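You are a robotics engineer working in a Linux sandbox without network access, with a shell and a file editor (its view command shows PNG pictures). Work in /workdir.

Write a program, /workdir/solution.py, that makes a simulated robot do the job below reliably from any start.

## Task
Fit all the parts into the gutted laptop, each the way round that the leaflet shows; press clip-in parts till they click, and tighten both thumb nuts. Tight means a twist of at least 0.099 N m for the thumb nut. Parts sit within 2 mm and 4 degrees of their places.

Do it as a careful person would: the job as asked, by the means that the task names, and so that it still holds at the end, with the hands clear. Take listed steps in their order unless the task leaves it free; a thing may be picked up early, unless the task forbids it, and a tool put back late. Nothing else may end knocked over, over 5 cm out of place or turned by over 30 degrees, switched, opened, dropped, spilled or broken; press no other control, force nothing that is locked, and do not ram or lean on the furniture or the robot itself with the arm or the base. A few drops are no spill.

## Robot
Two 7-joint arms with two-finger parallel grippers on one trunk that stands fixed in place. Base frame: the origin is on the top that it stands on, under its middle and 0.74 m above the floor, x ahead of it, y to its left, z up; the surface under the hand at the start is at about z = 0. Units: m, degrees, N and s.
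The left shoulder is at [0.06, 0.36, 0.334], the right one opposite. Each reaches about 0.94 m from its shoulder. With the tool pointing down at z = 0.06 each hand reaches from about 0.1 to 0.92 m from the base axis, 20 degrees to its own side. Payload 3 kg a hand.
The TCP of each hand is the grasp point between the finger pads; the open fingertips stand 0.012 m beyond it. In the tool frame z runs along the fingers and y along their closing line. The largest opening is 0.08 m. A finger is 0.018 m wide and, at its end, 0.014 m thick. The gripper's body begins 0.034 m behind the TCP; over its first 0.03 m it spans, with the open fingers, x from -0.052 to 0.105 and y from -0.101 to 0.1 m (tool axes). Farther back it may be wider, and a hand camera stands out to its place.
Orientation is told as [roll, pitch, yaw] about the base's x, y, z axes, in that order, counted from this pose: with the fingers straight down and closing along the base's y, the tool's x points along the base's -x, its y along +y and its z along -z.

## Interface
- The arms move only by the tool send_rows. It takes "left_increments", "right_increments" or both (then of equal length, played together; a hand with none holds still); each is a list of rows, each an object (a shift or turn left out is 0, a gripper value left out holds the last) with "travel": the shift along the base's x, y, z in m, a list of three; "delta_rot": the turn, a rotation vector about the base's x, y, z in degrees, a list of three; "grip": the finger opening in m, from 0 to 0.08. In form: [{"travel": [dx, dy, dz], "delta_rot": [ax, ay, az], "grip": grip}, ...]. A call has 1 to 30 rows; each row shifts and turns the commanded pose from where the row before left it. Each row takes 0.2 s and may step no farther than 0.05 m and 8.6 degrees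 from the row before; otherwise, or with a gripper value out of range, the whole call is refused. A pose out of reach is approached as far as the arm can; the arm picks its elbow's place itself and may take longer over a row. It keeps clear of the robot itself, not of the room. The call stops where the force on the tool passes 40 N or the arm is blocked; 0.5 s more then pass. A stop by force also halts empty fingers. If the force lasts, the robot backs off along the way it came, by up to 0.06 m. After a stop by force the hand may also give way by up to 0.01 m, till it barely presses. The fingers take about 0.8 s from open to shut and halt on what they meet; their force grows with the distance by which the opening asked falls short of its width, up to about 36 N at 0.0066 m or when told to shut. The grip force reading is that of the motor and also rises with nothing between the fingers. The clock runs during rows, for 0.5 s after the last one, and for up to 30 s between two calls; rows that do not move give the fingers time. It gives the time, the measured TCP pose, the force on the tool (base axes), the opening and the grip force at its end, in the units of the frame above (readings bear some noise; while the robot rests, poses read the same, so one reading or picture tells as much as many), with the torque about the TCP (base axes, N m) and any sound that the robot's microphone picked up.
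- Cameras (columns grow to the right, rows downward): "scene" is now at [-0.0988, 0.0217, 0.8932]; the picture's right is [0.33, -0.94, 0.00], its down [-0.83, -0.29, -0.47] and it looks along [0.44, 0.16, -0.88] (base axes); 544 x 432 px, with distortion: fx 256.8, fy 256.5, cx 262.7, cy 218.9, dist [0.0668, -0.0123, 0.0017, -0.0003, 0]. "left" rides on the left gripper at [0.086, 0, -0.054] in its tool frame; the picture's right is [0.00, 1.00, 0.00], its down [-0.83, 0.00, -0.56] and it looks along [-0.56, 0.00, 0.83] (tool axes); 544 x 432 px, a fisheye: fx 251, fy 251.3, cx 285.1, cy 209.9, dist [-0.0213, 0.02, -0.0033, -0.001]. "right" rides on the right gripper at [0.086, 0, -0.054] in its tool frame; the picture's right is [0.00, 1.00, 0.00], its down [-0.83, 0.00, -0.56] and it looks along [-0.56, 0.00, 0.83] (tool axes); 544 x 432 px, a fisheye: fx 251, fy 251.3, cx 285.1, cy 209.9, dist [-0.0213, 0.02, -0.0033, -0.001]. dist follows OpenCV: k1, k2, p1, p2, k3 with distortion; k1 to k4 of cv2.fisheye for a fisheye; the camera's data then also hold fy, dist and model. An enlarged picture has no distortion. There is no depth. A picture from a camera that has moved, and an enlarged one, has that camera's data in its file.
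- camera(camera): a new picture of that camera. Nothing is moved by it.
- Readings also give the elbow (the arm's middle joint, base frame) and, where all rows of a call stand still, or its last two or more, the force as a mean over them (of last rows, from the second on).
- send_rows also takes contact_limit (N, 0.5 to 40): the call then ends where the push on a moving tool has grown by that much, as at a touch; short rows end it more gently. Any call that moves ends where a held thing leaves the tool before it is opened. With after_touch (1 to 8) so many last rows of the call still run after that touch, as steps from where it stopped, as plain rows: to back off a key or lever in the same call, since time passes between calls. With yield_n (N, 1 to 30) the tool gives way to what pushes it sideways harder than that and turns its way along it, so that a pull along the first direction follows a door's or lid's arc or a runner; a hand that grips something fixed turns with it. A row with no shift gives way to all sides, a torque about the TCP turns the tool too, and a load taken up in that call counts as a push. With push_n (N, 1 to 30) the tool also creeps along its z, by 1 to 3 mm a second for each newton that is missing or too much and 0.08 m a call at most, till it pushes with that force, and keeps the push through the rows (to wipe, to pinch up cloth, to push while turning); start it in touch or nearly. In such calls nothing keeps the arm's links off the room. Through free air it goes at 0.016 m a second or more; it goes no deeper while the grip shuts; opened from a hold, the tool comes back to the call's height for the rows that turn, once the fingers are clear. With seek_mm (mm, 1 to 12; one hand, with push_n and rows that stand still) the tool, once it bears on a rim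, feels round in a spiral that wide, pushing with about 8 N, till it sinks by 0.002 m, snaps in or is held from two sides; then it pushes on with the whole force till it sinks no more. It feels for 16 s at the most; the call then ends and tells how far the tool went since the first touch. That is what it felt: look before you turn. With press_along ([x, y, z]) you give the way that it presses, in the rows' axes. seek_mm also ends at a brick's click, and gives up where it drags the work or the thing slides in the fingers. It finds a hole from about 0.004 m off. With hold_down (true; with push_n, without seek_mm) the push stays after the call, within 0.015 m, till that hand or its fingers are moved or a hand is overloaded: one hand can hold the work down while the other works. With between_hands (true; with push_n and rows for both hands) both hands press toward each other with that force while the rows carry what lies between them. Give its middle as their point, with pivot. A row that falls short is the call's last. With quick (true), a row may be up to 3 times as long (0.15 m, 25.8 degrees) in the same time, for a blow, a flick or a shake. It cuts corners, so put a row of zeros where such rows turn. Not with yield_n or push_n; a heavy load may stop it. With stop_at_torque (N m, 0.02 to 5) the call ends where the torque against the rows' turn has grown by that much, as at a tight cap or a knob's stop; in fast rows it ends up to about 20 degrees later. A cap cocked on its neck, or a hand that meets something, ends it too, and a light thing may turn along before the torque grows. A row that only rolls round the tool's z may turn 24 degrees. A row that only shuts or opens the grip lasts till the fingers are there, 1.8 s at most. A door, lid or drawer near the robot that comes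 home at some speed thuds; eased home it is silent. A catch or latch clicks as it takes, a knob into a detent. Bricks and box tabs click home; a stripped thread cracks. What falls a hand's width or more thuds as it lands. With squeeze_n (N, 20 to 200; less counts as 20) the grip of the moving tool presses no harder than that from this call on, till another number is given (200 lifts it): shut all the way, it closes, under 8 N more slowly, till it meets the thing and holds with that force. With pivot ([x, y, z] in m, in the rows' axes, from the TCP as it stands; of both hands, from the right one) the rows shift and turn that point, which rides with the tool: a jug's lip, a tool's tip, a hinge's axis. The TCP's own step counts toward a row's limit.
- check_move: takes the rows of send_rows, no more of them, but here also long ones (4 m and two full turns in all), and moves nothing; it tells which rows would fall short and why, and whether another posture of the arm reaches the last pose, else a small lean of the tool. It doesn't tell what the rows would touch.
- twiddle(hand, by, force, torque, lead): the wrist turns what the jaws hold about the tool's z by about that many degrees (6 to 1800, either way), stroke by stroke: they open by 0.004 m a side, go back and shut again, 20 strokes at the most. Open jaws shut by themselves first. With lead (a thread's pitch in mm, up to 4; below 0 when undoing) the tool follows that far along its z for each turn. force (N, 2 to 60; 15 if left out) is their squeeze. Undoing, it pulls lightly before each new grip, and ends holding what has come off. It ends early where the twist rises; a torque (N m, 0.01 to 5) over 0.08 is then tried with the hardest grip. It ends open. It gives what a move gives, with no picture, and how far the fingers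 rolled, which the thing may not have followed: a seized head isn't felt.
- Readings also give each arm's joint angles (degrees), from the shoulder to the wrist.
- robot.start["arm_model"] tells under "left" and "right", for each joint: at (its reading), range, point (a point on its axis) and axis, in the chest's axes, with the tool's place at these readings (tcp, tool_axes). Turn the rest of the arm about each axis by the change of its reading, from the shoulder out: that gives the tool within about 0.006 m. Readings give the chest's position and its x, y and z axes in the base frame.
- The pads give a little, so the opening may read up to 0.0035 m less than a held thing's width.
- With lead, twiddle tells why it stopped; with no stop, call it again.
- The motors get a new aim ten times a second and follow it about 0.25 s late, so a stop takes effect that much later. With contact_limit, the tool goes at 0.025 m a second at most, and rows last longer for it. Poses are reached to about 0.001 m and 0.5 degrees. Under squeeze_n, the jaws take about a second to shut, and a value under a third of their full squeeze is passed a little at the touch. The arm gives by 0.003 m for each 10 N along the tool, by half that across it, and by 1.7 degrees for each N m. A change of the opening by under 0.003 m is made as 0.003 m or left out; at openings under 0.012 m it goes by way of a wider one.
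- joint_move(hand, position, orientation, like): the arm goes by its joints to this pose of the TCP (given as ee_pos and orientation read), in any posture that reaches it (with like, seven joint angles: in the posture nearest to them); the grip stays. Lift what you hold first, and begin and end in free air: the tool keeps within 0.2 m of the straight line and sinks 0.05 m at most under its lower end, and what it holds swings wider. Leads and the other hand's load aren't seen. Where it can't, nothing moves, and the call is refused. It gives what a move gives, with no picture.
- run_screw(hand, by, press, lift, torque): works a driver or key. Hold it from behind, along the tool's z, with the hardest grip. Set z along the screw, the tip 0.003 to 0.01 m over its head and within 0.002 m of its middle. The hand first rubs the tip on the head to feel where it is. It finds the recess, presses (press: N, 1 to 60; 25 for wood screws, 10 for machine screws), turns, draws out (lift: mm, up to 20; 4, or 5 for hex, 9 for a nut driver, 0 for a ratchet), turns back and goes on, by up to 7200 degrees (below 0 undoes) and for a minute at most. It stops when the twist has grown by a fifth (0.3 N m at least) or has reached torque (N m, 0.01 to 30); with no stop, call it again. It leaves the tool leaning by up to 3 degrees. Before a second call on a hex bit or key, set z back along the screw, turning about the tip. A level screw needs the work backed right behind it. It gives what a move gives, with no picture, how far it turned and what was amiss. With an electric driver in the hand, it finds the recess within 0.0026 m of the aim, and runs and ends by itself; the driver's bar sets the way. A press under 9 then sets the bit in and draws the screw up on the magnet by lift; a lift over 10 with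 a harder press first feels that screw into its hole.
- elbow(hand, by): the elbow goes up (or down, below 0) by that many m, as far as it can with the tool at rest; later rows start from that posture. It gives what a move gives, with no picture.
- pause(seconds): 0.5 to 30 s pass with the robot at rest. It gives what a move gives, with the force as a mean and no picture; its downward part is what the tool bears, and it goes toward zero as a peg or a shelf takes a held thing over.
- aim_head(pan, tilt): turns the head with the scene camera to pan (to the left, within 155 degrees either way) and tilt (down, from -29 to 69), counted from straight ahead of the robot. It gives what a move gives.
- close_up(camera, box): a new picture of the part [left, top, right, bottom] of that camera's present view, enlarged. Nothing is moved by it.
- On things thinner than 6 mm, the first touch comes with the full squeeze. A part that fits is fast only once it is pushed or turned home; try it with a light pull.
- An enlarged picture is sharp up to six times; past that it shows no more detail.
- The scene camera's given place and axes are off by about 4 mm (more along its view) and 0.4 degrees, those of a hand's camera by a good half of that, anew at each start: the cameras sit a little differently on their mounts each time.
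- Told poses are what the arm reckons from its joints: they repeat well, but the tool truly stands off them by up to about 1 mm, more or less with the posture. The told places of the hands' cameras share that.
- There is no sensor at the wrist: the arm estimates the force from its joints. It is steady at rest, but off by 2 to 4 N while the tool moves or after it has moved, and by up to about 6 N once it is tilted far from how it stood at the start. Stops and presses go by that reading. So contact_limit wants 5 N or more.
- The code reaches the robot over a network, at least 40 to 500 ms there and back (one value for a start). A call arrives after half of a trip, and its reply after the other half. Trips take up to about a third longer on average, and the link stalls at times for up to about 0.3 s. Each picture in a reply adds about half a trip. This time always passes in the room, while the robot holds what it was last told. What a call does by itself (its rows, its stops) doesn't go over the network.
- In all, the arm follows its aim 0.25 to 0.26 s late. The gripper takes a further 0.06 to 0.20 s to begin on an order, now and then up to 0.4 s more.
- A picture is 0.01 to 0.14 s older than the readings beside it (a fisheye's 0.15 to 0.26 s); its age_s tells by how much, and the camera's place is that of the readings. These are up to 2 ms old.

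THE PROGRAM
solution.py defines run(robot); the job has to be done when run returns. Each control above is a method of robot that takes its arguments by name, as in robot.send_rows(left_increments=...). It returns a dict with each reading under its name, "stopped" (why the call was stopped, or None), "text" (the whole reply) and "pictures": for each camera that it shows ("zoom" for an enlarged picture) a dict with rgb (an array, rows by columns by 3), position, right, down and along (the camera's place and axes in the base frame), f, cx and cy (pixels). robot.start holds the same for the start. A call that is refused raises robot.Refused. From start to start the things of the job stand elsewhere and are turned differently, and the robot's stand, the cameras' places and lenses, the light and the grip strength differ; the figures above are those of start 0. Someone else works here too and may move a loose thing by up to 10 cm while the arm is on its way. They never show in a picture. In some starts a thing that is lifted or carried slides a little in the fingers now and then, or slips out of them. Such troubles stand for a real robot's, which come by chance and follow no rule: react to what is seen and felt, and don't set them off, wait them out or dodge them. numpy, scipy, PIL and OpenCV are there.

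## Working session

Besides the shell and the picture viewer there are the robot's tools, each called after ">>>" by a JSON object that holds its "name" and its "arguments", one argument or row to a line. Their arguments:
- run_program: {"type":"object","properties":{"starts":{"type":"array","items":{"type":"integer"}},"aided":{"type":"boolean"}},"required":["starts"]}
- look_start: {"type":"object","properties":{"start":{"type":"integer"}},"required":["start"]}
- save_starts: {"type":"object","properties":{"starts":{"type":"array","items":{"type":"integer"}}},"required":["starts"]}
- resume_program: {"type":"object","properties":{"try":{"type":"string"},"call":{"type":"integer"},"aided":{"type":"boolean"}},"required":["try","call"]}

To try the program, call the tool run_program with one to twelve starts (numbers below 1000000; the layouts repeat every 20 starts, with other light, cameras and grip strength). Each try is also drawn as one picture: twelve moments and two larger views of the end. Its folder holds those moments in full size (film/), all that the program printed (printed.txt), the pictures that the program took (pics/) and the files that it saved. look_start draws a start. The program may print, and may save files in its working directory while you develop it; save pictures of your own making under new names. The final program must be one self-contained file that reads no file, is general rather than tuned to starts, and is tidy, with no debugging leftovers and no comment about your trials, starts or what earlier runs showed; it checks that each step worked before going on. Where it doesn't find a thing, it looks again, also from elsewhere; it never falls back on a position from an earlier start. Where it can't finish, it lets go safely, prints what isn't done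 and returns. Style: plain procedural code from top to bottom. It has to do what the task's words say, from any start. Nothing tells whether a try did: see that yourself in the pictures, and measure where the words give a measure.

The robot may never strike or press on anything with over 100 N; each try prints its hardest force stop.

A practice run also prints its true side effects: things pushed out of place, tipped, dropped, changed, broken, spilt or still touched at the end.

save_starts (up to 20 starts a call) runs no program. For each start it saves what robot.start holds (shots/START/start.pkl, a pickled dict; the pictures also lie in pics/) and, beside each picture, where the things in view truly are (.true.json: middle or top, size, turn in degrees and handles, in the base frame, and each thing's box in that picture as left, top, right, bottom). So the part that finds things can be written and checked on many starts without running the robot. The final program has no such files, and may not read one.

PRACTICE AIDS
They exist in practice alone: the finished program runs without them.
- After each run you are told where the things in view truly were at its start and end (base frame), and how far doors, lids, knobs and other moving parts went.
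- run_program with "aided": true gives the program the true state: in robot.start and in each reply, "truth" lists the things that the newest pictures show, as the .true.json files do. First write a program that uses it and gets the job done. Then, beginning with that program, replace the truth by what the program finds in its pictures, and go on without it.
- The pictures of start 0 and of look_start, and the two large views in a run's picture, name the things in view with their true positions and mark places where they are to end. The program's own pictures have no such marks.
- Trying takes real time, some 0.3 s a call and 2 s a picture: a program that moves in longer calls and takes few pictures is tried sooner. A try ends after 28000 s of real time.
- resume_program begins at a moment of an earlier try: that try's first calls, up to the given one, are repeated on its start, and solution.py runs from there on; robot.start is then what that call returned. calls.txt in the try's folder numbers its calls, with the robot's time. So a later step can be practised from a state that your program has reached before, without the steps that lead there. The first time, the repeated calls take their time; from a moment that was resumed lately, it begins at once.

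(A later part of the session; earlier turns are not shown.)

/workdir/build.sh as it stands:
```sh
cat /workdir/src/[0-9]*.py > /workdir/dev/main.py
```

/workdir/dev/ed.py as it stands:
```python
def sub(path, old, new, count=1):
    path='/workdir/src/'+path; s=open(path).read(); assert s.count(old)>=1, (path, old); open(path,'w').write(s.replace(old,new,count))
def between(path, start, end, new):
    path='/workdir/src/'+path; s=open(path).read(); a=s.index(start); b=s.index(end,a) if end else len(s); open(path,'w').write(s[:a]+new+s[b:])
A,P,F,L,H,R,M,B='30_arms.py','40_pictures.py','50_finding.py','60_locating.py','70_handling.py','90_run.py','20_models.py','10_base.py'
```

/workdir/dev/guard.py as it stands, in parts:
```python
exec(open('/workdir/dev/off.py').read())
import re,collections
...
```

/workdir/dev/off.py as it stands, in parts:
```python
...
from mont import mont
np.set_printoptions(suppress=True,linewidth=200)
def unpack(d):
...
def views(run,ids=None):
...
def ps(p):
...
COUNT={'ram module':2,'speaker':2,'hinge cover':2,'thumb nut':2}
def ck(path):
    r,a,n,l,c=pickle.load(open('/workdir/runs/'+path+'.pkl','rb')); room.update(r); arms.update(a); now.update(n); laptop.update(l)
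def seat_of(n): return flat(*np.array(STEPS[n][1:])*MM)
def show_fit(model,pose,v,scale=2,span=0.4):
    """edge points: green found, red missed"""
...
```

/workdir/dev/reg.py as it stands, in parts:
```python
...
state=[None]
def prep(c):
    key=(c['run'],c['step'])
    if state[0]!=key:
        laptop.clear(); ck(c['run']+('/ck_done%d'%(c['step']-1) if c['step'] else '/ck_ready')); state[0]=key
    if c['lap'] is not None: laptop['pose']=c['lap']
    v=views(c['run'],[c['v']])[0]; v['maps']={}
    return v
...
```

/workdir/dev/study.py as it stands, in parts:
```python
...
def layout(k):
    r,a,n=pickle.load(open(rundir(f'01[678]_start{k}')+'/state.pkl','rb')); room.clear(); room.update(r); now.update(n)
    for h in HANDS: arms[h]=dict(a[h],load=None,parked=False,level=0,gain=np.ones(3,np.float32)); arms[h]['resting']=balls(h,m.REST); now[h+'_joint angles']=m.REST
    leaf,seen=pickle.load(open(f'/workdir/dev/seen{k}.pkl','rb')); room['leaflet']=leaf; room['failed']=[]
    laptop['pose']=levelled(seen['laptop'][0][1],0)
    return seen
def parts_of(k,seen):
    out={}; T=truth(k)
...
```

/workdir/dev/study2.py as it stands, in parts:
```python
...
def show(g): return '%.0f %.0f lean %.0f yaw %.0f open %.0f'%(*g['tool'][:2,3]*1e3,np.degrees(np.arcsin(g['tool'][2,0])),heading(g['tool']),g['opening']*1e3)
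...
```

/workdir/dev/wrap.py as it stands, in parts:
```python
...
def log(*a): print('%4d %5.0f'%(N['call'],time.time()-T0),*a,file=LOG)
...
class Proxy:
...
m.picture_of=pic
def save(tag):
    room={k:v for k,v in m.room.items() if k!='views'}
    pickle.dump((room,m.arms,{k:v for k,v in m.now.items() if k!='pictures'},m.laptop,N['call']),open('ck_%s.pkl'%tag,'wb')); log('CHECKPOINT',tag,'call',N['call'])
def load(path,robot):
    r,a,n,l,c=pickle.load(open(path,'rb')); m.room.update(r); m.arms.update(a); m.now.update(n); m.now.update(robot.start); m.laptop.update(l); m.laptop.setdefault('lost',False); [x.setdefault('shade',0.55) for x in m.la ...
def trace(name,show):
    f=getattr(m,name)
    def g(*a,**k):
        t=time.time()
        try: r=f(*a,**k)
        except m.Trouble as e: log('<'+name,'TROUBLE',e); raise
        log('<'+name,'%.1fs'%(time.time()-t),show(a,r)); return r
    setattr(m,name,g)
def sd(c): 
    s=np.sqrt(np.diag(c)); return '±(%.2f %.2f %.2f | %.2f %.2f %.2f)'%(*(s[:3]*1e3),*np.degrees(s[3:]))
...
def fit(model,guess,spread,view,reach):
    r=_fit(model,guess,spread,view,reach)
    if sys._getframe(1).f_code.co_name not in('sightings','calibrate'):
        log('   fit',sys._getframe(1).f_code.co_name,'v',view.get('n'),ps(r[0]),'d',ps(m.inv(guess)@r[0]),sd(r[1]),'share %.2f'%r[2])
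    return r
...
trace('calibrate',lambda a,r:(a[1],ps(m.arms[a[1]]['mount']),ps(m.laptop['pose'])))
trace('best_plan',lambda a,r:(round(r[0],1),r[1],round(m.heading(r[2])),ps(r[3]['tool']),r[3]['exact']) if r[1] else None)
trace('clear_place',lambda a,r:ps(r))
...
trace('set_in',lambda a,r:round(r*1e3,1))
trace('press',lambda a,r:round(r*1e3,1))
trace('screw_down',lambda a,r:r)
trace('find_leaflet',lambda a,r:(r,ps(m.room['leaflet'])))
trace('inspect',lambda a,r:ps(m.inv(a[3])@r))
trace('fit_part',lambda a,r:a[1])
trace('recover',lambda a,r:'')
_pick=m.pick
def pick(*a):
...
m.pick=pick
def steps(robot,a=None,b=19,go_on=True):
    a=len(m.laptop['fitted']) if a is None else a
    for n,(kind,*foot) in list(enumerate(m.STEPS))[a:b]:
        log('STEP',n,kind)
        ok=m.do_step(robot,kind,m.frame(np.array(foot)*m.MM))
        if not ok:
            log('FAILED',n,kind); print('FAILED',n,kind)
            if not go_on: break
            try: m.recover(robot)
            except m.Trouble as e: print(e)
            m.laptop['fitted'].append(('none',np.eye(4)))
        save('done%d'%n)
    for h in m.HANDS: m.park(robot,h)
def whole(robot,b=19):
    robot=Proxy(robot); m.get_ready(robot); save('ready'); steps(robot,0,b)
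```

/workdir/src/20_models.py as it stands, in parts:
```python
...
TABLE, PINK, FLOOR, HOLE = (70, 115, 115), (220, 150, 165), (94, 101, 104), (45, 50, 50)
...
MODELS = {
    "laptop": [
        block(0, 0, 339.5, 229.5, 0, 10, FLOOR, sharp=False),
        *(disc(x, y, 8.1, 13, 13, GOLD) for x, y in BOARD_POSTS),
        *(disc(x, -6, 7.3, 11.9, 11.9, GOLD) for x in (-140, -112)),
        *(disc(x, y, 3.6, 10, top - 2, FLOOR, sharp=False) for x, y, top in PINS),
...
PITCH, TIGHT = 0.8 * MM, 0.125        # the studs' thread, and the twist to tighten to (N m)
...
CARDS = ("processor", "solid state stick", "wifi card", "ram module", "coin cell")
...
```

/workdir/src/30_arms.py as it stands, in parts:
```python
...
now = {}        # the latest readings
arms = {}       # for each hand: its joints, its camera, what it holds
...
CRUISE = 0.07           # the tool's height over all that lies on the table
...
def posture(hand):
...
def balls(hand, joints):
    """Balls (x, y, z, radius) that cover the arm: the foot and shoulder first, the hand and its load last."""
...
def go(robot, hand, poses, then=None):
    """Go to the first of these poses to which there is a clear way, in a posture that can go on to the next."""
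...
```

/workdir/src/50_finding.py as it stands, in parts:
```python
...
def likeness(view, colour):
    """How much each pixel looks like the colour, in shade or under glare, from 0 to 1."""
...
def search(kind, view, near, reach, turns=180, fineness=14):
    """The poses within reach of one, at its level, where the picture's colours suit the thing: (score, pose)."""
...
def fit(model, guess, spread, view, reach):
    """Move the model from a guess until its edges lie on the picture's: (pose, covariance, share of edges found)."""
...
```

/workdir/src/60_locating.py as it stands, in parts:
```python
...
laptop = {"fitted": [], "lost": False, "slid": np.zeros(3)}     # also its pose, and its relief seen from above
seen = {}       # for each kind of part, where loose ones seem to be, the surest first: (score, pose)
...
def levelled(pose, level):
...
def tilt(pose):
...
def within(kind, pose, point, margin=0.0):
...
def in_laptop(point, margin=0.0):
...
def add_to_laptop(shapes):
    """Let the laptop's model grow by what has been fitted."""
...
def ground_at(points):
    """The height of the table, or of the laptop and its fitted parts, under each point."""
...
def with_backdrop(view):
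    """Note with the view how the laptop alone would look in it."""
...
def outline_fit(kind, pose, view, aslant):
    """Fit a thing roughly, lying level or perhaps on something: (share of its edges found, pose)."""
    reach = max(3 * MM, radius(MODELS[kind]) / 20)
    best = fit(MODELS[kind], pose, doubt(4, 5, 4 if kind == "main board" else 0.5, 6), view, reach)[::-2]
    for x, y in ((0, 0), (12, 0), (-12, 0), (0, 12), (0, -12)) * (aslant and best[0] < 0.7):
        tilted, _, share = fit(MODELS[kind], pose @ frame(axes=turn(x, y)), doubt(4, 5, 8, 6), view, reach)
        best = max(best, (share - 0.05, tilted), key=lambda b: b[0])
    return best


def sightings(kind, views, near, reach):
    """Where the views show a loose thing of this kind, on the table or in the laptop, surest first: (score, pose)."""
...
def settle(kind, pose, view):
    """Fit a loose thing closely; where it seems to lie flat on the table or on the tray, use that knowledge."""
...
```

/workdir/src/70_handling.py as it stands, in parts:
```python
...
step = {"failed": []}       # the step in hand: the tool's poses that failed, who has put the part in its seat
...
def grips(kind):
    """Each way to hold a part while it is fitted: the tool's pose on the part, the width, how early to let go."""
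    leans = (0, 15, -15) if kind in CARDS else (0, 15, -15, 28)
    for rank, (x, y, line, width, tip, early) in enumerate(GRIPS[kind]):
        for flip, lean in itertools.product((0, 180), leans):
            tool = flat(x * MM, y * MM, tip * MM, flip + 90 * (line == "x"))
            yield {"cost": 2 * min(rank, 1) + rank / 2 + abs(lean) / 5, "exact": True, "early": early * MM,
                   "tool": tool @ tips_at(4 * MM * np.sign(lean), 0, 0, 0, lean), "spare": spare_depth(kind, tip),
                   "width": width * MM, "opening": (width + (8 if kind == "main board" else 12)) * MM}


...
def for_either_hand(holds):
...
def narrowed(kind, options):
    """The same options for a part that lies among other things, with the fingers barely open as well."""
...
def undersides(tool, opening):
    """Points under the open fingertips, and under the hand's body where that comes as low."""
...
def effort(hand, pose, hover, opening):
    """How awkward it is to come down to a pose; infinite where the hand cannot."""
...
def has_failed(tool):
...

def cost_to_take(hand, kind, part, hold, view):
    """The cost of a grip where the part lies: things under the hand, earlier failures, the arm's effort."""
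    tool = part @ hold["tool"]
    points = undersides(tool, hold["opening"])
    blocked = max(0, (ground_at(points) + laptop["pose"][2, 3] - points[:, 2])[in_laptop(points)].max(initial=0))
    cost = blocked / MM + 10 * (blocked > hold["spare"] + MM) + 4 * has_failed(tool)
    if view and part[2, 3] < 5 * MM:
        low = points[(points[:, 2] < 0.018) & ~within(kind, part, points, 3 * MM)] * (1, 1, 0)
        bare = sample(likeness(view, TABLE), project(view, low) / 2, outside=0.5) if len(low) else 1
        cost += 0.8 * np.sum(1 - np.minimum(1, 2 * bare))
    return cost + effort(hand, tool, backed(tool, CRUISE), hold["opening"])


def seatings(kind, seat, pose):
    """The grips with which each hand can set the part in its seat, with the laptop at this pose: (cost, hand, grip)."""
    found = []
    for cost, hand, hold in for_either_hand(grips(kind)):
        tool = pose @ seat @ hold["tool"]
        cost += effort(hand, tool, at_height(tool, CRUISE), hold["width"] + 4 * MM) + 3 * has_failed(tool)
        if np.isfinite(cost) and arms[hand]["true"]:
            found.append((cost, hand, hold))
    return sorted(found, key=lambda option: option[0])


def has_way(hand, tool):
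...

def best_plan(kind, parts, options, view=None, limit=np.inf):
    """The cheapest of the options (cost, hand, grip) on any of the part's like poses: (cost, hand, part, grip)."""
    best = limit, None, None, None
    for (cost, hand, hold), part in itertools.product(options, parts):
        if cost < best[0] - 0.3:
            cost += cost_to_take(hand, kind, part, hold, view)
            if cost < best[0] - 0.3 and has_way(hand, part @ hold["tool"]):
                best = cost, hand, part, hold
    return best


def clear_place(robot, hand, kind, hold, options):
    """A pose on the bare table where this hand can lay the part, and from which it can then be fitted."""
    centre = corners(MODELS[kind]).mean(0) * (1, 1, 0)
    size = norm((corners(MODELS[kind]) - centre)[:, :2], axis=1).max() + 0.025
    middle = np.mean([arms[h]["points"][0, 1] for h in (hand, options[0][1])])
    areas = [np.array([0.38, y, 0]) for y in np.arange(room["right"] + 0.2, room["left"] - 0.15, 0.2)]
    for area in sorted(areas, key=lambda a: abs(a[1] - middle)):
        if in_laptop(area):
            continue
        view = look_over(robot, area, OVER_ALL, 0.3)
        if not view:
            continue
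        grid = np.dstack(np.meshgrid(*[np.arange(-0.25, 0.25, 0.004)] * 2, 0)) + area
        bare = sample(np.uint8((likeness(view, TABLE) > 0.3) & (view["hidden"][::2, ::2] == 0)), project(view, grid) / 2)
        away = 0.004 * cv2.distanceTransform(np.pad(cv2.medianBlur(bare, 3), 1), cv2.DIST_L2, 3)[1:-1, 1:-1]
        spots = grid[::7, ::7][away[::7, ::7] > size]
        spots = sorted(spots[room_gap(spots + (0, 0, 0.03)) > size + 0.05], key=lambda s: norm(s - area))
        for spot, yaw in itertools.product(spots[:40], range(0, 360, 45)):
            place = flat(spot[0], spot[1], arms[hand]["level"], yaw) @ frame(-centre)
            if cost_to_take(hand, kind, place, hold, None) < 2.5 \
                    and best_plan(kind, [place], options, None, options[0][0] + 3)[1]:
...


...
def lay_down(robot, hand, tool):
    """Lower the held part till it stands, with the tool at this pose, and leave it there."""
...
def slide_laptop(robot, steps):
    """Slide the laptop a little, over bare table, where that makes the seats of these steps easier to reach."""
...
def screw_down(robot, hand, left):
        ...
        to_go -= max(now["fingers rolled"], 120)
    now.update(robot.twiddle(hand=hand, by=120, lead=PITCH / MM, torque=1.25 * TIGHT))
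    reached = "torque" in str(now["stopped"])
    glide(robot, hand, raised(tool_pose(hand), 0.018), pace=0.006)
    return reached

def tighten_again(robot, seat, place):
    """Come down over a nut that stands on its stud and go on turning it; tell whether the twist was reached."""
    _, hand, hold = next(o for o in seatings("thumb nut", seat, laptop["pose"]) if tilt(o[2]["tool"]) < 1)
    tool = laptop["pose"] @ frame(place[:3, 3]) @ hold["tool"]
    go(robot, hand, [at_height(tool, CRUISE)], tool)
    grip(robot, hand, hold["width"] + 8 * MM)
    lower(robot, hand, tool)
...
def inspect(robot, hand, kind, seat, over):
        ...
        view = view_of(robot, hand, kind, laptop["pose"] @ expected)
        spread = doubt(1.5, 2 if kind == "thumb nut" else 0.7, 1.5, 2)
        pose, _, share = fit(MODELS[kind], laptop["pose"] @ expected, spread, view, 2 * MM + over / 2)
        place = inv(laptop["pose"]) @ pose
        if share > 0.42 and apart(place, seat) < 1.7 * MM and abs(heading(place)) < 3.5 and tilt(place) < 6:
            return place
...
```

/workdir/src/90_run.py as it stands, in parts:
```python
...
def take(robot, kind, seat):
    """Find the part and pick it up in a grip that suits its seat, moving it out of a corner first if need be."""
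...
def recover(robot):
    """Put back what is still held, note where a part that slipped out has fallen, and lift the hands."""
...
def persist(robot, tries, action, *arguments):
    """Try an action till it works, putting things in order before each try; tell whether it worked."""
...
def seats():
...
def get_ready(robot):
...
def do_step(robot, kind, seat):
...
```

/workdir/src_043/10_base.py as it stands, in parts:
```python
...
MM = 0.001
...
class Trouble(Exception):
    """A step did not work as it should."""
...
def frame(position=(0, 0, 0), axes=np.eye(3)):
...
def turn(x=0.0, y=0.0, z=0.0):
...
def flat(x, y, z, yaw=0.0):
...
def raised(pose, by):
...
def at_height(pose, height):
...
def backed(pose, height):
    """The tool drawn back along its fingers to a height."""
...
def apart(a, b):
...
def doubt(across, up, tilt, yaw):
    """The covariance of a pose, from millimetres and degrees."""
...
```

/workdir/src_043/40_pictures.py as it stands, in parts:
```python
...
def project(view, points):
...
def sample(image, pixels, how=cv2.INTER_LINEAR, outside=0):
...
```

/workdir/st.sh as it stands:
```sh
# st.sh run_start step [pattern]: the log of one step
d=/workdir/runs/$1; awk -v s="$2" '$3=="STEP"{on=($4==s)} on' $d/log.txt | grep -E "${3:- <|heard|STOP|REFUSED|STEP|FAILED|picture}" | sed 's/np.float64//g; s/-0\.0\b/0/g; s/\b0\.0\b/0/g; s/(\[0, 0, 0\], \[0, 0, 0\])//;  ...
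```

```bash
cd /workdir && python - <<'E'
exec(open('/workdir/dev/ed.py').read())
sub(L,'''    best = fit(MODELS[kind], pose, doubt(4, 5, 4 if kind == "main board" else 0.5, 6), view, reach)[::-2]
    for x, y in ((0, 0), (12, 0), (-12, 0), (0, 12), (0, -12)) * (aslant and best[0] < 0.7):
        tilted, _, share = fit(MODELS[kind], pose @ frame(axes=turn(x, y)), doubt(4, 5, 8, 6), view, reach)
        best = max(best, (share - 0.05, tilted), key=lambda b: b[0])
    return best
''','''    level, _, share = fit(MODELS[kind], pose, doubt(4, 5, 4 if kind == "main board" else 0.5, 6), view, reach)
    tried = [(share, level)]
    if aslant and share < 0.7:
        for x, y in ((0, 0), (12, 0), (-12, 0), (0, 12), (0, -12)):
            tilted, _, share = fit(MODELS[kind], pose @ frame(axes=turn(x, y)), doubt(4, 5, 8, 6), view, reach)
            tried.append((share - 0.05, tilted))
    return max(tried, key=lambda t: t[0])
''')
between(H,'def cost_to_take','def seatings','''def hindrance(kind, part, hold, view):
    """The cost of what is under the hand in a grip, as far as it is known or seen, and of earlier failures there."""
    tool = part @ hold["tool"]
    points = undersides(tool, hold["opening"])
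    blocked = (ground_at(points) + laptop["pose"][2, 3] - points[:, 2])[in_laptop(points)].max(initial=0)
    cost = blocked / MM + 10 * (blocked > hold["spare"] + MM) + 4 * has_failed(tool)
    low = points[(points[:, 2] < 0.018) & ~within(kind, part, points, 3 * MM)]
    if view and len(low) and part[2, 3] < 5 * MM:
        bare = sample(likeness(view, TABLE), project(view, low * (1, 1, 0)) / 2, outside=0.5)
        cost += 0.8 * np.sum(1 - np.minimum(1, 2 * bare))
    return cost


''')
between(H,'def best_plan','def clear_place','''def best_plan(kind, parts, options, view=None, limit=np.inf):
    """The cheapest of the options (cost, hand, grip) on any of the part's like poses: (cost, hand, part, grip)."""
    best = limit, None, None, None
    for (cost, hand, hold), part in itertools.product(options, parts):
        tool = part @ hold["tool"]
        if cost < best[0] - 0.3:
            cost += hindrance(kind, part, hold, view)
        if cost < best[0] - 0.3:
            cost += effort(hand, tool, backed(tool, CRUISE), hold["opening"])
        if cost < best[0] - 0.3 and has_way(hand, tool):
            best = cost, hand, part, hold
    return best


''')
sub(H,'''            if cost_to_take(hand, kind, place, hold, None) < 2.5 \\
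                    and best_plan(kind, [place], options, None, options[0][0] + 3)[1]:
''','''            if best_plan(kind, [place], [(0, hand, hold)], view, 3)[1] \\
                    and best_plan(kind, [place], options, view, options[0][0] + 3)[1]:
''')
sub(H,'''    _, hand, hold = next(o for o in seatings("thumb nut", seat, laptop["pose"]) if tilt(o[2]["tool"]) < 1)
    tool = laptop["pose"] @ frame(place[:3, 3]) @ hold["tool"]
    go(robot, hand, [at_height(tool, CRUISE)], tool)
''','''    nut = laptop["pose"] @ frame(place[:3, 3])
    _, hand, _, hold = best_plan("thumb nut", [nut], for_either_hand(grips("thumb nut")))
    if not hand:
        raise Trouble("no hand reaches the thumb nut")
    tool = nut @ hold["tool"]
    go(robot, hand, [at_height(tool, CRUISE)], tool)
''')
sub(H,'''    leans = (0, 15, -15) if kind in CARDS else (0, 15, -15, 28)
''','''    leans = (0,) if kind == "thumb nut" else (0, 15, -15) if kind in CARDS else (0, 15, -15, 28)
''')
sub(H,'''        spread = doubt(1.5, 2 if kind == "thumb nut" else 0.7, 1.5, 2)
        pose, _, share = fit(MODELS[kind], laptop["pose"] @ expected, spread, view, 2 * MM + over / 2)
        place = inv(laptop["pose"]) @ pose
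''','''        tried = [fit(MODELS[kind], laptop["pose"] @ raised(expected, more), doubt(1.5, 0.7, 1.5, 2), view, 2 * MM)
                 for more in ((0, 3 * MM, 6 * MM) if kind == "thumb nut" else (0,))]
        pose, _, share = max(tried, key=lambda t: t[2] - 20 * t[0][2, 3])
        place = inv(laptop["pose"]) @ pose
''')
E
grep -n "thumb nut" src/*.py | head -30; grep -h "best_plan" runs/043_start*/log.txt | awk '{print}' | head -0
cd /workdir; for s in 1 2 3 4 6; do W=150 sh st.sh 043_start$s 10 '<best_plan|<screw|twid'; done | head -30
```

```text
src/20_models.py:108:    "thumb nut": [
src/20_models.py:124:ALIKE_AFTER = {"coin cell": 30, "thumb nut": 30, "hinge cover": 180, "speaker": 180}
src/20_models.py:129:ROUND = ("coin cell", "thumb nut")
src/20_models.py:138:         ("heat sink", -36, 50, 10), ("thumb nut", -36, 80, 23.5), ("thumb nut", -36, 20, 23.5),
src/20_models.py:153:         "thumb nut": [(0, 0, "x", 16.2, 4.2, 0)],
src/20_models.py:169:           "thumb nut": [(0, 0, 16.2, 16.2, 1.5)],
src/20_models.py:181:        "heat sink": (0, 0, 15.5, 8, 2), "thumb nut": (0, 0, 9, 3, 3), "hinge cover": (0, 0, 10.2, 14, 3),
src/70_handling.py:13:    leans = (0,) if kind == "thumb nut" else (0, 15, -15) if kind in CARDS else (0, 15, -15, 28)
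src/70_handling.py:383:    _, hand, _, hold = best_plan("thumb nut", [nut], for_either_hand(grips("thumb nut")))
src/70_handling.py:385:        raise Trouble("no hand reaches the thumb nut")
src/70_handling.py:402:                 for more in ((0, 3 * MM, 6 * MM) if kind == "thumb nut" else (0,))]
src/90_run.py:51:    if kind == "thumb nut":
src/90_run.py:72:    if kind == "thumb nut":
751 <best_plan ((0.5), 'left', 180, '(-0.00 -0.00 16.90 | 180.00 0.00 -90.00)', True)
798 twid l {'by': 720.0, 'lead': 0.8, 'torque': 0.125} (377.9 184.1 43.1) [0.1, 0, 87.2] F [-0.5, -1.4, 0.4] gap 0.0251 gf 0 
799 twid l {'by': 720.0, 'lead': 0.8, 'torque': 0.125} (378.0 185.5 40.4) [-0.4, -0.4, 86.7] F [-1.2, -0.8, 0.8] gap 0.025 gf 0 
800 twid l {'by': 720.0, 'lead': 0.8, 'torque': 0.125} (377.3 184.5 39.5) [-0.5, 0.8, -153.7] F [0, 0.1, -0.1] gap 0.0249 gf 0.1 STOP the twist at the
801 twid l {'by': 120, 'lead': 0.8, 'torque': 0.15625} (377.5 185.2 39.9) [-0.5, -0.8, 86.3] F [-0.1, -0.1, 1.6] gap 0.0247 gf 0 
802 <screw_down True
885 <best_plan ((1.0), 'left', -92, '(-0.00 -0.00 16.90 | 180.00 0.00 -90.00)', True)
929 twid l {'by': 720.0, 'lead': 0.8, 'torque': 0.125} (392.6 249.3 44.3) [0.6, 0.4, -88.8] F [-1.5, -0.3, -0.7] gap 0.0248 gf 0.1 
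930 twid l {'by': 720.0, 'lead': 0.8, 'torque': 0.125} (392.4 249.2 43.4) [0.8, 0.2, -89.2] F [-1.8, -0.3, -0.2] gap 0.0248 gf 0 
931 twid l {'by': 720.0, 'lead': 0.8, 'torque': 0.125} (392.7 248.8 43.0) [0, 0.7, -114.2] F [-1.9, -0.9, 1.1] gap 0.0246 gf 0 STOP the twist at the w
932 twid l {'by': 120, 'lead': 0.8, 'torque': 0.15625} (393.7 248.6 43.0) [-0.8, -0.1, 126.0] F [-2.5, 0.2, 0.5] gap 0.025 gf 0.1 
933 <screw_down True
856 <best_plan ((1.1), 'right', -91, '(0.00 0.00 16.90 | 180.00 0.00 90.00)', True)
908 twid r {'by': 720.0, 'lead': 0.8, 'torque': 0.125} (388.9 352.3 43.4) [0.5, 0.8, 95.8] F [1.3, -0.8, -1.3] gap 0.0252 gf 0 fingers rolled: 720.0 /
909 twid r {'by': 720.0, 'lead': 0.8, 'torque': 0.125} (388.8 352.7 41.4) [0.5, 0.8, 94.8] F [0, -1.6, -0.9] gap 0.0252 gf 0.1 fingers rolled: 720.0 /
910 twid r {'by': 720.0, 'lead': 0.8, 'torque': 0.125} (389.1 352.9 39.4) [-0.2, 1.2, 35.7] F [0.9, -2.2, -0.6] gap 0.0245 gf 0.1 STOP the twist at th
911 twid r {'by': 120, 'lead': 0.8, 'torque': 0.15625} (388.9 353.0 39.4) [-1.3, 0.3, -24.2] F [0.3, -0.7, -1.4] gap 0.0248 gf 0 fingers rolled: 120.0
912 <screw_down True
943 <best_plan ((0.6), 'left', -91, '(-0.00 -0.00 16.90 | 180.00 0.00 -90.00)', True)
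985 twid l {'by': 720.0, 'lead': 0.8, 'torque': 0.125} (392.1 196.2 42.4) [0.7, 0, -94.5] F [-0.1, 0, 2.7] gap 0.025 gf 0.1 fingers rolled: 720.0 / st
986 twid l {'by': 720.0, 'lead': 0.8, 'torque': 0.125} (391.7 195.2 41.1) [0.5, 0.3, -94.9] F [-0.8, -1.2, 1.3] gap 0.0248 gf 0 fingers rolled: 720.0 
987 twid l {'by': 720.0, 'lead': 0.8, 'torque': 0.125} (391.8 195.9 41.0) [0.4, 1.4, -158.0] F [-0.7, -0.1, 1.7] gap 0.0248 gf 0 STOP the twist at the
988 twid l {'by': 120, 'lead': 0.8, 'torque': 0.15625} (392.4 195.5 40.7) [0.5, 1.4, -156.7] F [-1.7, -1.0, 2.8] gap 0.0248 gf 0.1 fingers rolled: 120
989 <screw_down True
882 <best_plan ((0.5), 'left', -92, '(-0.00 -0.00 16.90 | 180.00 0.00 -90.00)', True)
927 twid l {'by': 720.0, 'lead': 0.8, 'torque': 0.125} (410.8 231.5 42.3) [-0.2, -0.5, -89.8] F [-1.0, -0.6, -0.5] gap 0.0251 gf 0 fingers rolled: 720
928 twid l {'by': 720.0, 'lead': 0.8, 'torque': 0.125} (410.9 231.9 40.8) [0.3, -1.0, -90.0] F [-2.8, -0.5, 0.5] gap 0.0251 gf 0.1 fingers rolled: 720
929 twid l {'by': 720.0, 'lead': 0.8, 'torque': 0.125} (410.4 231.5 40.1) [0.7, -1.0, -86.1] F [-2.1, -1.0, -0.6] gap 0.0246 gf 0.1 STOP the twist at 
930 twid l {'by': 120, 'lead': 0.8, 'torque': 0.15625} (410.8 232.0 40.0) [0.4, 0.7, 155.1] F [-0.6, -0.1, -0.7] gap 0.0249 gf 0 fingers rolled: 120.0
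931 <screw_down True
```

```bash
cd /workdir; grep -h " twid " runs/043_start[12]/log.txt | grep -v "by': 720.*fingers rolled: 720" | cut -c1-700 | sed 's/t [0-9.]* (.*gf//' | head -8; grep -rl "twid" runs/0[34]*/log.txt | head; grep -h " twid " runs/043_start*/log.txt | grep "0.15625" | grep -c STOP
```

```text
 800   625 twid l {'by': 720.0, 'lead': 0.8, 'torque': 0.125}   0.1 STOP the twist at the wrist rose to the torque asked for stops so far: 2, the hardest at 52 N / fingers rolled: 646.0 / strokes: 6 / stopped: the twist at the wrist rose to the torque asked for
 801   631 twid l {'by': 120, 'lead': 0.8, 'torque': 0.15625}   0.0  stops so far: 2, the hardest at 52 N / fingers rolled: 120.0 / strokes: 2
 860   739 twid r {'by': 720.0, 'lead': 0.8, 'torque': 0.125}   0.1 STOP the twist at the wrist rose to the torque asked for stops so far: 2, the hardest at 52 N / fingers rolled: 642.0 / strokes: 6 / stopped: the twist at the wrist rose to the torque asked for
 861   749 twid r {'by': 120, 'lead': 0.8, 'torque': 0.15625}   0.0  stops so far: 2, the hardest at 52 N / fingers rolled: 120.0 / strokes: 3
 931   780 twid l {'by': 720.0, 'lead': 0.8, 'torque': 0.125}   0.0 STOP the twist at the wrist rose to the torque asked for heard: snap / stops so far: 1, the hardest at 40 N / fingers rolled: 615.0 / strokes: 8 / stopped: the twist at the wrist rose to the torque asked for
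 932   786 twid l {'by': 120, 'lead': 0.8, 'torque': 0.15625}   0.1  stops so far: 1, the hardest at 40 N / fingers rolled: 120.0 / strokes: 2
runs/035_start0/log.txt
runs/036_start0/log.txt
runs/037_start0/log.txt
runs/038_start0/log.txt
runs/043_start1/log.txt
runs/043_start2/log.txt
runs/043_start3/log.txt
runs/043_start4/log.txt
runs/043_start6/log.txt
0
```

```bash
cd /workdir && python - <<'E'
exec(open('/workdir/dev/ed.py').read())
sub(H,'''    now.update(robot.twiddle(hand=hand, by=120, lead=PITCH / MM, torque=1.25 * TIGHT))
    reached = "torque" in str(now["stopped"])
''','''    reached = "torque" in str(now["stopped"])
    now.update(robot.twiddle(hand=hand, by=120, lead=PITCH / MM, torque=1.25 * TIGHT))
''')
s=open('dev/wrap.py').read()
a=s.index('def save(tag)'); b=s.index('def trace(')
s=s[:a]+'''def save(tag):
    room={k:v for k,v in m.room.items() if k!='views'}; room['seen']=m.seen; room['step']=m.step
    pickle.dump((room,m.arms,{k:v for k,v in m.now.items() if k!='pictures'},dict(m.laptop,model=m.MODELS['laptop']),N['call']),open('ck_%s.pkl'%tag,'wb')); log('CHECKPOINT',tag,'call',N['call'])
def load(path,robot):
    from state import restore
    N['call']=restore(path); m.now.update(robot.start)
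    for h in m.HANDS: m.arms[h]['parked']=m.arms[h]['parked'] and abs(m.posture(h)-m.REST).max()<20
'''+s[b:]
a=s.index('def steps(')
s=s[:a]+'''def steps(robot,a=None,b=19,go_on=True):
    a=len(m.laptop['fitted']) if a is None else a
    for n,(kind,seat) in list(enumerate(m.seats()))[a:b]:
        log('STEP',n,kind)
        ok=m.do_step(robot,kind,seat)
        if not ok:
            log('FAILED',n,kind); print('FAILED',n,kind)
            if not go_on: break
            try: m.recover(robot)
            except m.Trouble as e: print(e)
            m.laptop['fitted'].append(('none',np.eye(4)))
        save('done%d'%n)
    for h in m.HANDS: m.persist(robot,2,m.park,h)
def whole(robot,b=19):
    robot=Proxy(robot); ok=m.get_ready(robot); save('ready')
    if ok: steps(robot,0,b)
    return robot
'''
s=s.replace("trace('press',lambda a,r:round(r*1e3,1))","trace('press',lambda a,r:r)\ntrace('push',lambda a,r:round(r*1e3,1))\ntrace('touch',lambda a,r:(r[0],ps(r[1])))\ntrace('drag',lambda a,r:np.round(a[3][0],3))\ntrace('slide_laptop',lambda a,r:np.round(m.laptop['slid'],3))\ntrace('find_laptop',lambda a,r:ps(m.laptop['pose']))\ntrace('tighten_again',lambda a,r:r)\ntrace('lay_down',lambda a,r:'')")
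s=s.replace("trace('inspect',lambda a,r:ps(m.inv(a[3])@r))","trace('inspect',lambda a,r:r is not None and ps(m.inv(a[3])@r))")
s=s.replace("trace('recover',lambda a,r:'')\n","").replace("(r,ps(m.room['leaflet']))","ps(m.room['leaflet'])").replace("r[3]['exact'])","r[3].get('exact'),round(r[3]['opening']*1e3))")
s=s.replace("not in('sightings','calibrate')","not in('outline_fit','calibrate')")
s=s.replace("trace('best_plan',","trace2('best_plan',").replace("def sd(c)","""def trace2(name,show):
    f=getattr(m,name)
    def g(*a,**k):
        t=time.time(); r=f(*a,**k)
        if sys._getframe(1).f_code.co_name!='clear_place': log('<'+name,'%.1fs'%(time.time()-t),show(a,r))
        return r
    setattr(m,name,g)
def sd(c)""")
s=s.replace("np.set_printoptions(suppress=True,linewidth=200)","np.set_printoptions(suppress=True,linewidth=200,legacy='1.25')")
open('dev/wrap.py','w').write(s)
open('dev/state.py','w').write('''import pickle, numpy as np, main as m
BARE=list(m.MODELS['laptop'])
def restore(path):
    r,a,n,l,c=pickle.load(open(path,'rb')); m.seen.clear(); m.seen.update(r.pop('seen')); m.step.update(r.pop('step',{})); m.room.update(r); m.arms.update(a); m.now.update(n)
    m.laptop.update(slid=np.zeros(3),lost=False); m.laptop.update(l); m.MODELS['laptop']=m.laptop.pop('model'); m.add_to_laptop([]); m.room['views']=[]
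    for h in m.HANDS: m.arms[h].setdefault('true',True); m.arms[h]['resting']=m.balls(h,m.REST)
    return c
''')
s=open('dev/off.py').read()
a=s.index('def ck(path)'); b=s.index('def seat_of')
s=s[:a]+'''from state import restore, BARE
def ck(path): return restore('/workdir/runs/'+path+'.pkl')
'''+s[b:]
open('dev/off.py','w').write(s)
s=open('dev/study.py').read()
s=s.replace("level=0,gain","level=0,true=True,gain").replace("; room['failed']=[]","; step['failed']=[]").replace("    return seen\n","    MODELS['laptop']=list(BARE); add_to_laptop([])\n    return seen\n")
open('dev/study.py','w').write(s)
s=open('dev/reg.py').read().replace("laptop.clear(); ","")
open('dev/reg.py','w').write(s)
E
sh build.sh; cd dev; cat > t_d1.py <<'E'
from off import *
ck('043_start6/ck_done14')
ims=[]
for v in views('043_start6',[236,237]):
    v['maps']={}; t=time.time()
    F=sightings('hard disk',[with_backdrop(v)],flat(0.299,0.083,0),0.13); print([(round(s,2),ps(p)) for s,p in F],time.time()-t)
    p,c,sh=settle('hard disk',F[0][1],v); print(ps(p),sh); ims.append(cv2.resize(show_fit(MODELS['hard disk'],p,v,1),(600,600)))
    t=time.time(); o=seatings('hard disk',seat_of(15),laptop['pose']); r=best_plan('hard disk',[p],narrowed('hard disk',o),v); print(r[:2],r[3] and (ps(r[3]['tool']),r[3]['opening']),time.time()-t)
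# the laptop with parts in it, from high above
for run,k,ids in (('043_start6','ck_done14',range(238,252)),):
    ck(run+'/'+k)
    for v in views(run,ids):
        v['maps']={}
        if apart(frame(v['point']),laptop['pose'])<0.2:
            t=time.time(); F=search('laptop',v,levelled(laptop['pose'],0),0.13,40); print(v['n'],[(round(s,2),ps(inv(laptop['pose'])@p)) for s,p in F[:2]],time.time()-t)
            print([(round(s,2),ps(p)) for s,p in sightings('hard disk',[v],None,0.25)])
cv2.imwrite('/workdir/o.png',np.hstack(ims))
E
python t_d1.py
```

```text
[(np.float64(0.23), '(293.95 77.13 15.89 | -13.35 -3.33 62.65)')] 1.3428764343261719
(293.93 77.11 15.96 | -13.48 -3.01 62.67) 0.5647191490221326
(np.float64(3.5665599347446753), 'right') ('(0.00 -0.00 15.70 | 180.00 0.00 -0.00)', 0.06559999999999999) 0.08114504814147949
[(np.float64(0.24), '(290.74 71.65 14.94 | -12.73 -1.36 62.76)')] 1.158555507659912
(290.75 71.64 14.97 | -12.76 -1.38 62.75) 0.6344855984207691
(np.float64(3.7518711224526973), 'right') ('(0.00 -0.00 15.70 | 180.00 0.00 -0.00)', 0.06559999999999999) 0.08051824569702148
243 [(np.float32(0.49), '(0.04 4.29 -0.09 | 0.50 0.13 -0.00)')] 0.5342066287994385
[]
```

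```bash
cd /workdir && cat > solution.py <<'E'
import sys; sys.path.insert(0,'/workdir/dev')
from wrap import *
def attempt(robot,kind,seat):
    m.step.update(seat=seat,failed=[],hand=None)
    def f(robot):
        hand=m.take(robot,kind,seat); log('TAKEN',kind)
    ok=m.persist(robot,3,f); return ok
def run(robot):
    robot=Proxy(robot); m.get_ready(robot); save('ready')
    x,y=m.laptop['pose'][:2,3]; S=m.seats()
    if abs(y-0.211)<0.01:
        m.seen['thumb nut'].sort(key=lambda s:s[1][0,3]+(s[0]<0.3)); attempt(robot,*S[10]); m.recover(robot)
    elif abs(y-0.511)<0.01:
        attempt(robot,*S[16]); m.recover(robot)
    elif abs(y-0.418)<0.01:
        m.do_step(robot,*S[0]); m.slide_laptop(robot,S[15:]); m.do_step(robot,*S[15])
    else:
        for n in (1,2,3,4,6):
            kind,seat=S[n]; log('STEP',n,kind)
            if attempt(robot,kind,seat):
                hand=[h for h in m.HANDS if m.arms[h]['load']][0]; load=m.arms[hand]['load']
                place=m.clear_place(robot,hand,kind,load,m.seatings(kind,seat,m.laptop['pose']))
                m.lay_down(robot,hand,place@load['tool'])
                attempt(robot,kind,seat); m.recover(robot)
    for h in m.HANDS: m.persist(robot,2,m.park,h)
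E
```

```text
(no output)
```

>>> {"name": "run_program", "arguments": {
  "starts": [2,9,17,4]
}}

```text
start 2: the program ran to its end; ended at 234 s after 129 calls; force stops 0; side effects: none; picture: runs/048_start2/film.png
truly, at the start (base frame, m): gutted laptop middle [0.315, 0.211, 0.009], turned -88.0 degrees; main board middle [0.353, 0.708, 0.017], turned 1.0 degrees; heat sink middle [0.417, 0.508, 0.009], turned -125.0 degrees; port board middle [0.65, -0.04, 0.005], turned 178.0 degrees; laptop speaker middle [0.658, -0.126, 0.005], turned 117.0 degrees; laptop speaker middle [0.503, 0.012, 0.005], turned 105.0 degrees; processor middle [0.247, -0.118, 0.015], turned -91.0 degrees; ram module middle [0.243, -0.044, 0.016], turned -91.0 degrees; ram module middle [0.305, -0.046, 0.016], turned -91.0 degrees; solid state stick middle [0.305, -0.144, 0.016], turned -91.0 degrees; wifi card middle [0.246, -0.178, 0.016], turned -91.0 degrees; coin cell middle [0.299, -0.216, 0.016], turned -91.0 degrees; thumb nut middle [0.132, 0.273, 0.005], turned -169.0 degrees; thumb nut middle [0.513, 0.163, 0.005], turned -116.0 degrees; charging jack middle [0.18, -0.006, 0.006], turned 133.0 degrees; hinge cover middle [0.407, -0.112, 0.005], turned 74.0 degrees
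truly, at the end (base frame, m): gutted laptop middle [0.315, 0.211, 0.009], turned -88.0 degrees; main board middle [0.353, 0.708, 0.017], turned 1.0 degrees; heat sink middle [0.417, 0.508, 0.009], turned -125.0 degrees; port board middle [0.65, -0.04, 0.005], turned 178.0 degrees; laptop speaker middle [0.658, -0.126, 0.005], turned 117.0 degrees; laptop speaker middle [0.503, 0.012, 0.005], turned 105.0 degrees; processor middle [0.247, -0.118, 0.015], turned -91.0 degrees; ram module middle [0.243, -0.044, 0.016], turned -91.0 degrees; ram module middle [0.305, -0.046, 0.016], turned -91.0 degrees; solid state stick middle [0.305, -0.144, 0.016], turned -91.0 degrees; wifi card middle [0.246, -0.178, 0.016], turned -91.0 degrees; coin cell middle [0.299, -0.216, 0.016], turned -91.0 degrees; thumb nut middle [0.132, 0.273, 0.005], turned -169.0 degrees; thumb nut middle [0.513, 0.163, 0.005], turned -116.0 degrees; charging jack middle [0.18, -0.006, 0.006], turned 133.0 degrees; hinge cover middle [0.407, -0.112, 0.005], turned 74.0 degrees
Trouble: no hand can touch the thumb nut.
Trouble: no hand can touch the thumb nut.
Trouble: no hand can touch the thumb nut.

start 9: the program ran to its end; ended at 259 s after 149 calls; force stops 0; side effects: none; picture: runs/048_start9/film.png
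truly, at the start (base frame, m): gutted laptop middle [0.318, 0.51, 0.009], turned -89.0 degrees; main board middle [0.148, 0.834, 0.016], turned -16.0 degrees; heat sink middle [0.41, 0.814, 0.009], turned -100.0 degrees; cooling fan middle [0.227, 0.99, 0.005], turned -127.0 degrees; port board middle [0.524, 0.023, 0.005], turned -128.0 degrees; laptop speaker middle [0.489, 0.323, 0.005], turned -77.0 degrees; laptop speaker middle [0.367, -0.024, 0.005], turned 92.0 degrees; processor middle [0.228, 0.169, 0.015], turned -95.0 degrees; ram module middle [0.229, 0.243, 0.016], turned -95.0 degrees; ram module middle [0.29, 0.238, 0.016], turned -95.0 degrees; solid state stick middle [0.284, 0.14, 0.016], turned -95.0 degrees; wifi card middle [0.223, 0.109, 0.016], turned -95.0 degrees; coin cell middle [0.274, 0.069, 0.016], turned -95.0 degrees; thumb nut middle [0.083, 0.496, 0.005], turned 141.0 degrees; thumb nut middle [0.443, 0.152, 0.005], turned 83.0 degrees; charging jack middle [0.439, 0.212, 0.006], turned -140.0 degrees
truly, at the end (base frame, m): gutted laptop middle [0.318, 0.51, 0.009], turned -89.0 degrees; main board middle [0.148, 0.834, 0.016], turned -16.0 degrees; heat sink middle [0.41, 0.814, 0.009], turned -100.0 degrees; cooling fan middle [0.227, 0.99, 0.005], turned -127.0 degrees; port board middle [0.524, 0.023, 0.005], turned -128.0 degrees; laptop speaker middle [0.489, 0.323, 0.005], turned -77.0 degrees; laptop speaker middle [0.367, -0.024, 0.005], turned 92.0 degrees; processor middle [0.228, 0.169, 0.015], turned -95.0 degrees; ram module middle [0.229, 0.243, 0.016], turned -95.0 degrees; ram module middle [0.29, 0.238, 0.016], turned -95.0 degrees; solid state stick middle [0.284, 0.14, 0.016], turned -95.0 degrees;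 wifi card middle [0.223, 0.109, 0.016], turned -95.0 degrees; coin cell middle [0.274, 0.069, 0.016], turned -95.0 degrees; thumb nut middle [0.083, 0.496, 0.005], turned 141.0 degrees; thumb nut middle [0.443, 0.152, 0.005], turned 83.0 degrees; charging jack middle [0.439, 0.212, 0.006], turned -140.0 degrees
Trouble: the right hand has no clear way to its aim.
Trouble: the right hand has no clear way to its aim.
Trouble: the right hand has no clear way to its aim.

start 17: the program ran to its end; ended at 604 s after 377 calls; force stops 8, the hardest at 46 N; side effects: none; picture: runs/048_start17/film.png
truly, at the start (base frame, m): gutted laptop middle [0.325, 0.42, 0.009], turned -90.0 degrees; main board middle [0.207, 0.735, 0.018], turned -158.0 degrees; heat sink middle [0.438, 0.689, 0.009], turned -106.0 degrees; cooling fan middle [0.403, 0.876, 0.005], turned 6.0 degrees; port board middle [0.052, 0.166, 0.005], turned -114.0 degrees; laptop speaker middle [0.486, 0.099, 0.005], turned -89.0 degrees; laptop speaker middle [0.138, 0.267, 0.005], turned 4.0 degrees; processor middle [0.249, 0.088, 0.015], turned -90.0 degrees; ram module middle [0.243, 0.162, 0.016], turned -90.0 degrees; ram module middle [0.305, 0.162, 0.016], turned -90.0 degrees; solid state stick middle [0.307, 0.064, 0.016], turned -90.0 degrees; wifi card middle [0.249, 0.028, 0.016], turned -90.0 degrees; coin cell middle [0.303, -0.008, 0.016], turned -90.0 degrees; thumb nut middle [0.506, 0.046, 0.005], turned -42.0 degrees; thumb nut middle [0.539, 0.193, 0.005], turned -80.0 degrees; charging jack middle [0.467, 0.199, 0.006], turned -108.0 degrees
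truly, at the end (base frame, m): gutted laptop middle [0.325, 0.421, 0.009], turned -90.0 degrees; main board middle [0.36, 0.389, 0.022], turned -90.0 degrees; heat sink middle [0.438, 0.689, 0.009], turned -106.0 degrees; cooling fan middle [0.403, 0.876, 0.005], turned 6.0 degrees; port board middle [0.052, 0.166, 0.005], turned -114.0 degrees; laptop speaker middle [0.486, 0.099, 0.005], turned -89.0 degrees; laptop speaker middle [0.138, 0.267, 0.005], turned 4.0 degrees; processor middle [0.249, 0.088, 0.015], turned -90.0 degrees; ram module middle [0.243, 0.162, 0.016], turned -90.0 degrees; ram module middle [0.305, 0.162, 0.016], turned -90.0 degrees; solid state stick middle [0.307, 0.064, 0.016], turned -90.0 degrees; wifi card middle [0.249, 0.028, 0.016], turned -90.0 degrees; coin cell middle [0.303, -0.008, 0.016], turned -90.0 degrees; thumb nut middle [0.506, 0.046, 0.005], turned -42.0 degrees; thumb nut middle [0.539, 0.193, 0.005], turned -80.0 degrees; charging jack middle [0.467, 0.199, 0.006], turned -108.0 degrees
Trouble: no hand reaches the place of the hard disk.
Trouble: no hand reaches the place of the hard disk.
Trouble: no hand reaches the place of the hard disk.
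Trouble: no hand reaches the place of the hard disk.
Trouble: no hand reaches the place of the hard disk.
Trouble: no hand reaches the place of the hard disk.
Trouble: no hand reaches the place of the hard disk.

start 4: the program ran to its end; ended at 921 s after 549 calls; force stops 2, the hardest at 40 N; side effects: none; picture: runs/048_start4/film.png
truly, at the start (base frame, m): gutted laptop middle [0.311, 0.165, 0.009], turned -94.0 degrees; main board middle [0.307, 0.627, 0.014], turned -21.0 degrees; heat sink middle [0.41, 0.435, 0.009], turned -90.0 degrees; cooling fan middle [0.569, 0.655, 0.005], turned 179.0 degrees; port board middle [0.564, 0.02, 0.005], turned 19.0 degrees; laptop speaker middle [0.573, -0.117, 0.005], turned -97.0 degrees; laptop speaker middle [0.385, -0.123, 0.005], turned -72.0 degrees; processor middle [0.234, -0.148, 0.015], turned -94.0 degrees; ram module middle [0.233, -0.074, 0.016], turned -94.0 degrees; ram module middle [0.294, -0.078, 0.016], turned -94.0 degrees; solid state stick middle [0.29, -0.176, 0.016], turned -94.0 degrees; wifi card middle [0.23, -0.208, 0.016], turned -94.0 degrees; coin cell middle [0.282, -0.248, 0.016], turned -94.0 degrees; thumb nut middle [0.348, -0.046, 0.005], turned -68.0 degrees; thumb nut middle [0.155, -0.176, 0.005], turned 170.0 degrees; charging jack middle [0.651, -0.182, 0.006], turned 57.0 degrees
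truly, at the end (base frame, m): gutted laptop middle [0.311, 0.165, 0.009], turned -94.0 degrees; main board middle [0.307, 0.627, 0.014], turned -21.0 degrees; heat sink middle [0.41, 0.435, 0.009], turned -90.0 degrees; cooling fan middle [0.569, 0.655, 0.005], turned 179.0 degrees; port board middle [0.564, 0.02, 0.005], turned 19.0 degrees; laptop speaker middle [0.573, -0.117, 0.005], turned -97.0 degrees; laptop speaker middle [0.385, -0.123, 0.005], turned -72.0 degrees; processor middle [0.387, -0.197, 0.001], turned 0.0 degrees; ram module middle [0.232, -0.077, 0.016], turned -94.0 degrees; ram module middle [0.328, -0.339, 0.002], turned 1.0 degrees; solid state stick middle [0.471, -0.258, 0.002], turned 0.0 degrees; wifi card middle [0.382, 0.476, 0.002], turned 0.0 degrees; coin cell middle [0.437, 0.683, 0.002], turned 35.0 degrees; thumb nut middle [0.348, -0.046, 0.005], turned -68.0 degrees; charging jack middle [0.651, -0.182, 0.006], turned 57.0 degrees; hinge cover middle [0.561, -0.207, 0.005], turned -173.0 degrees
```

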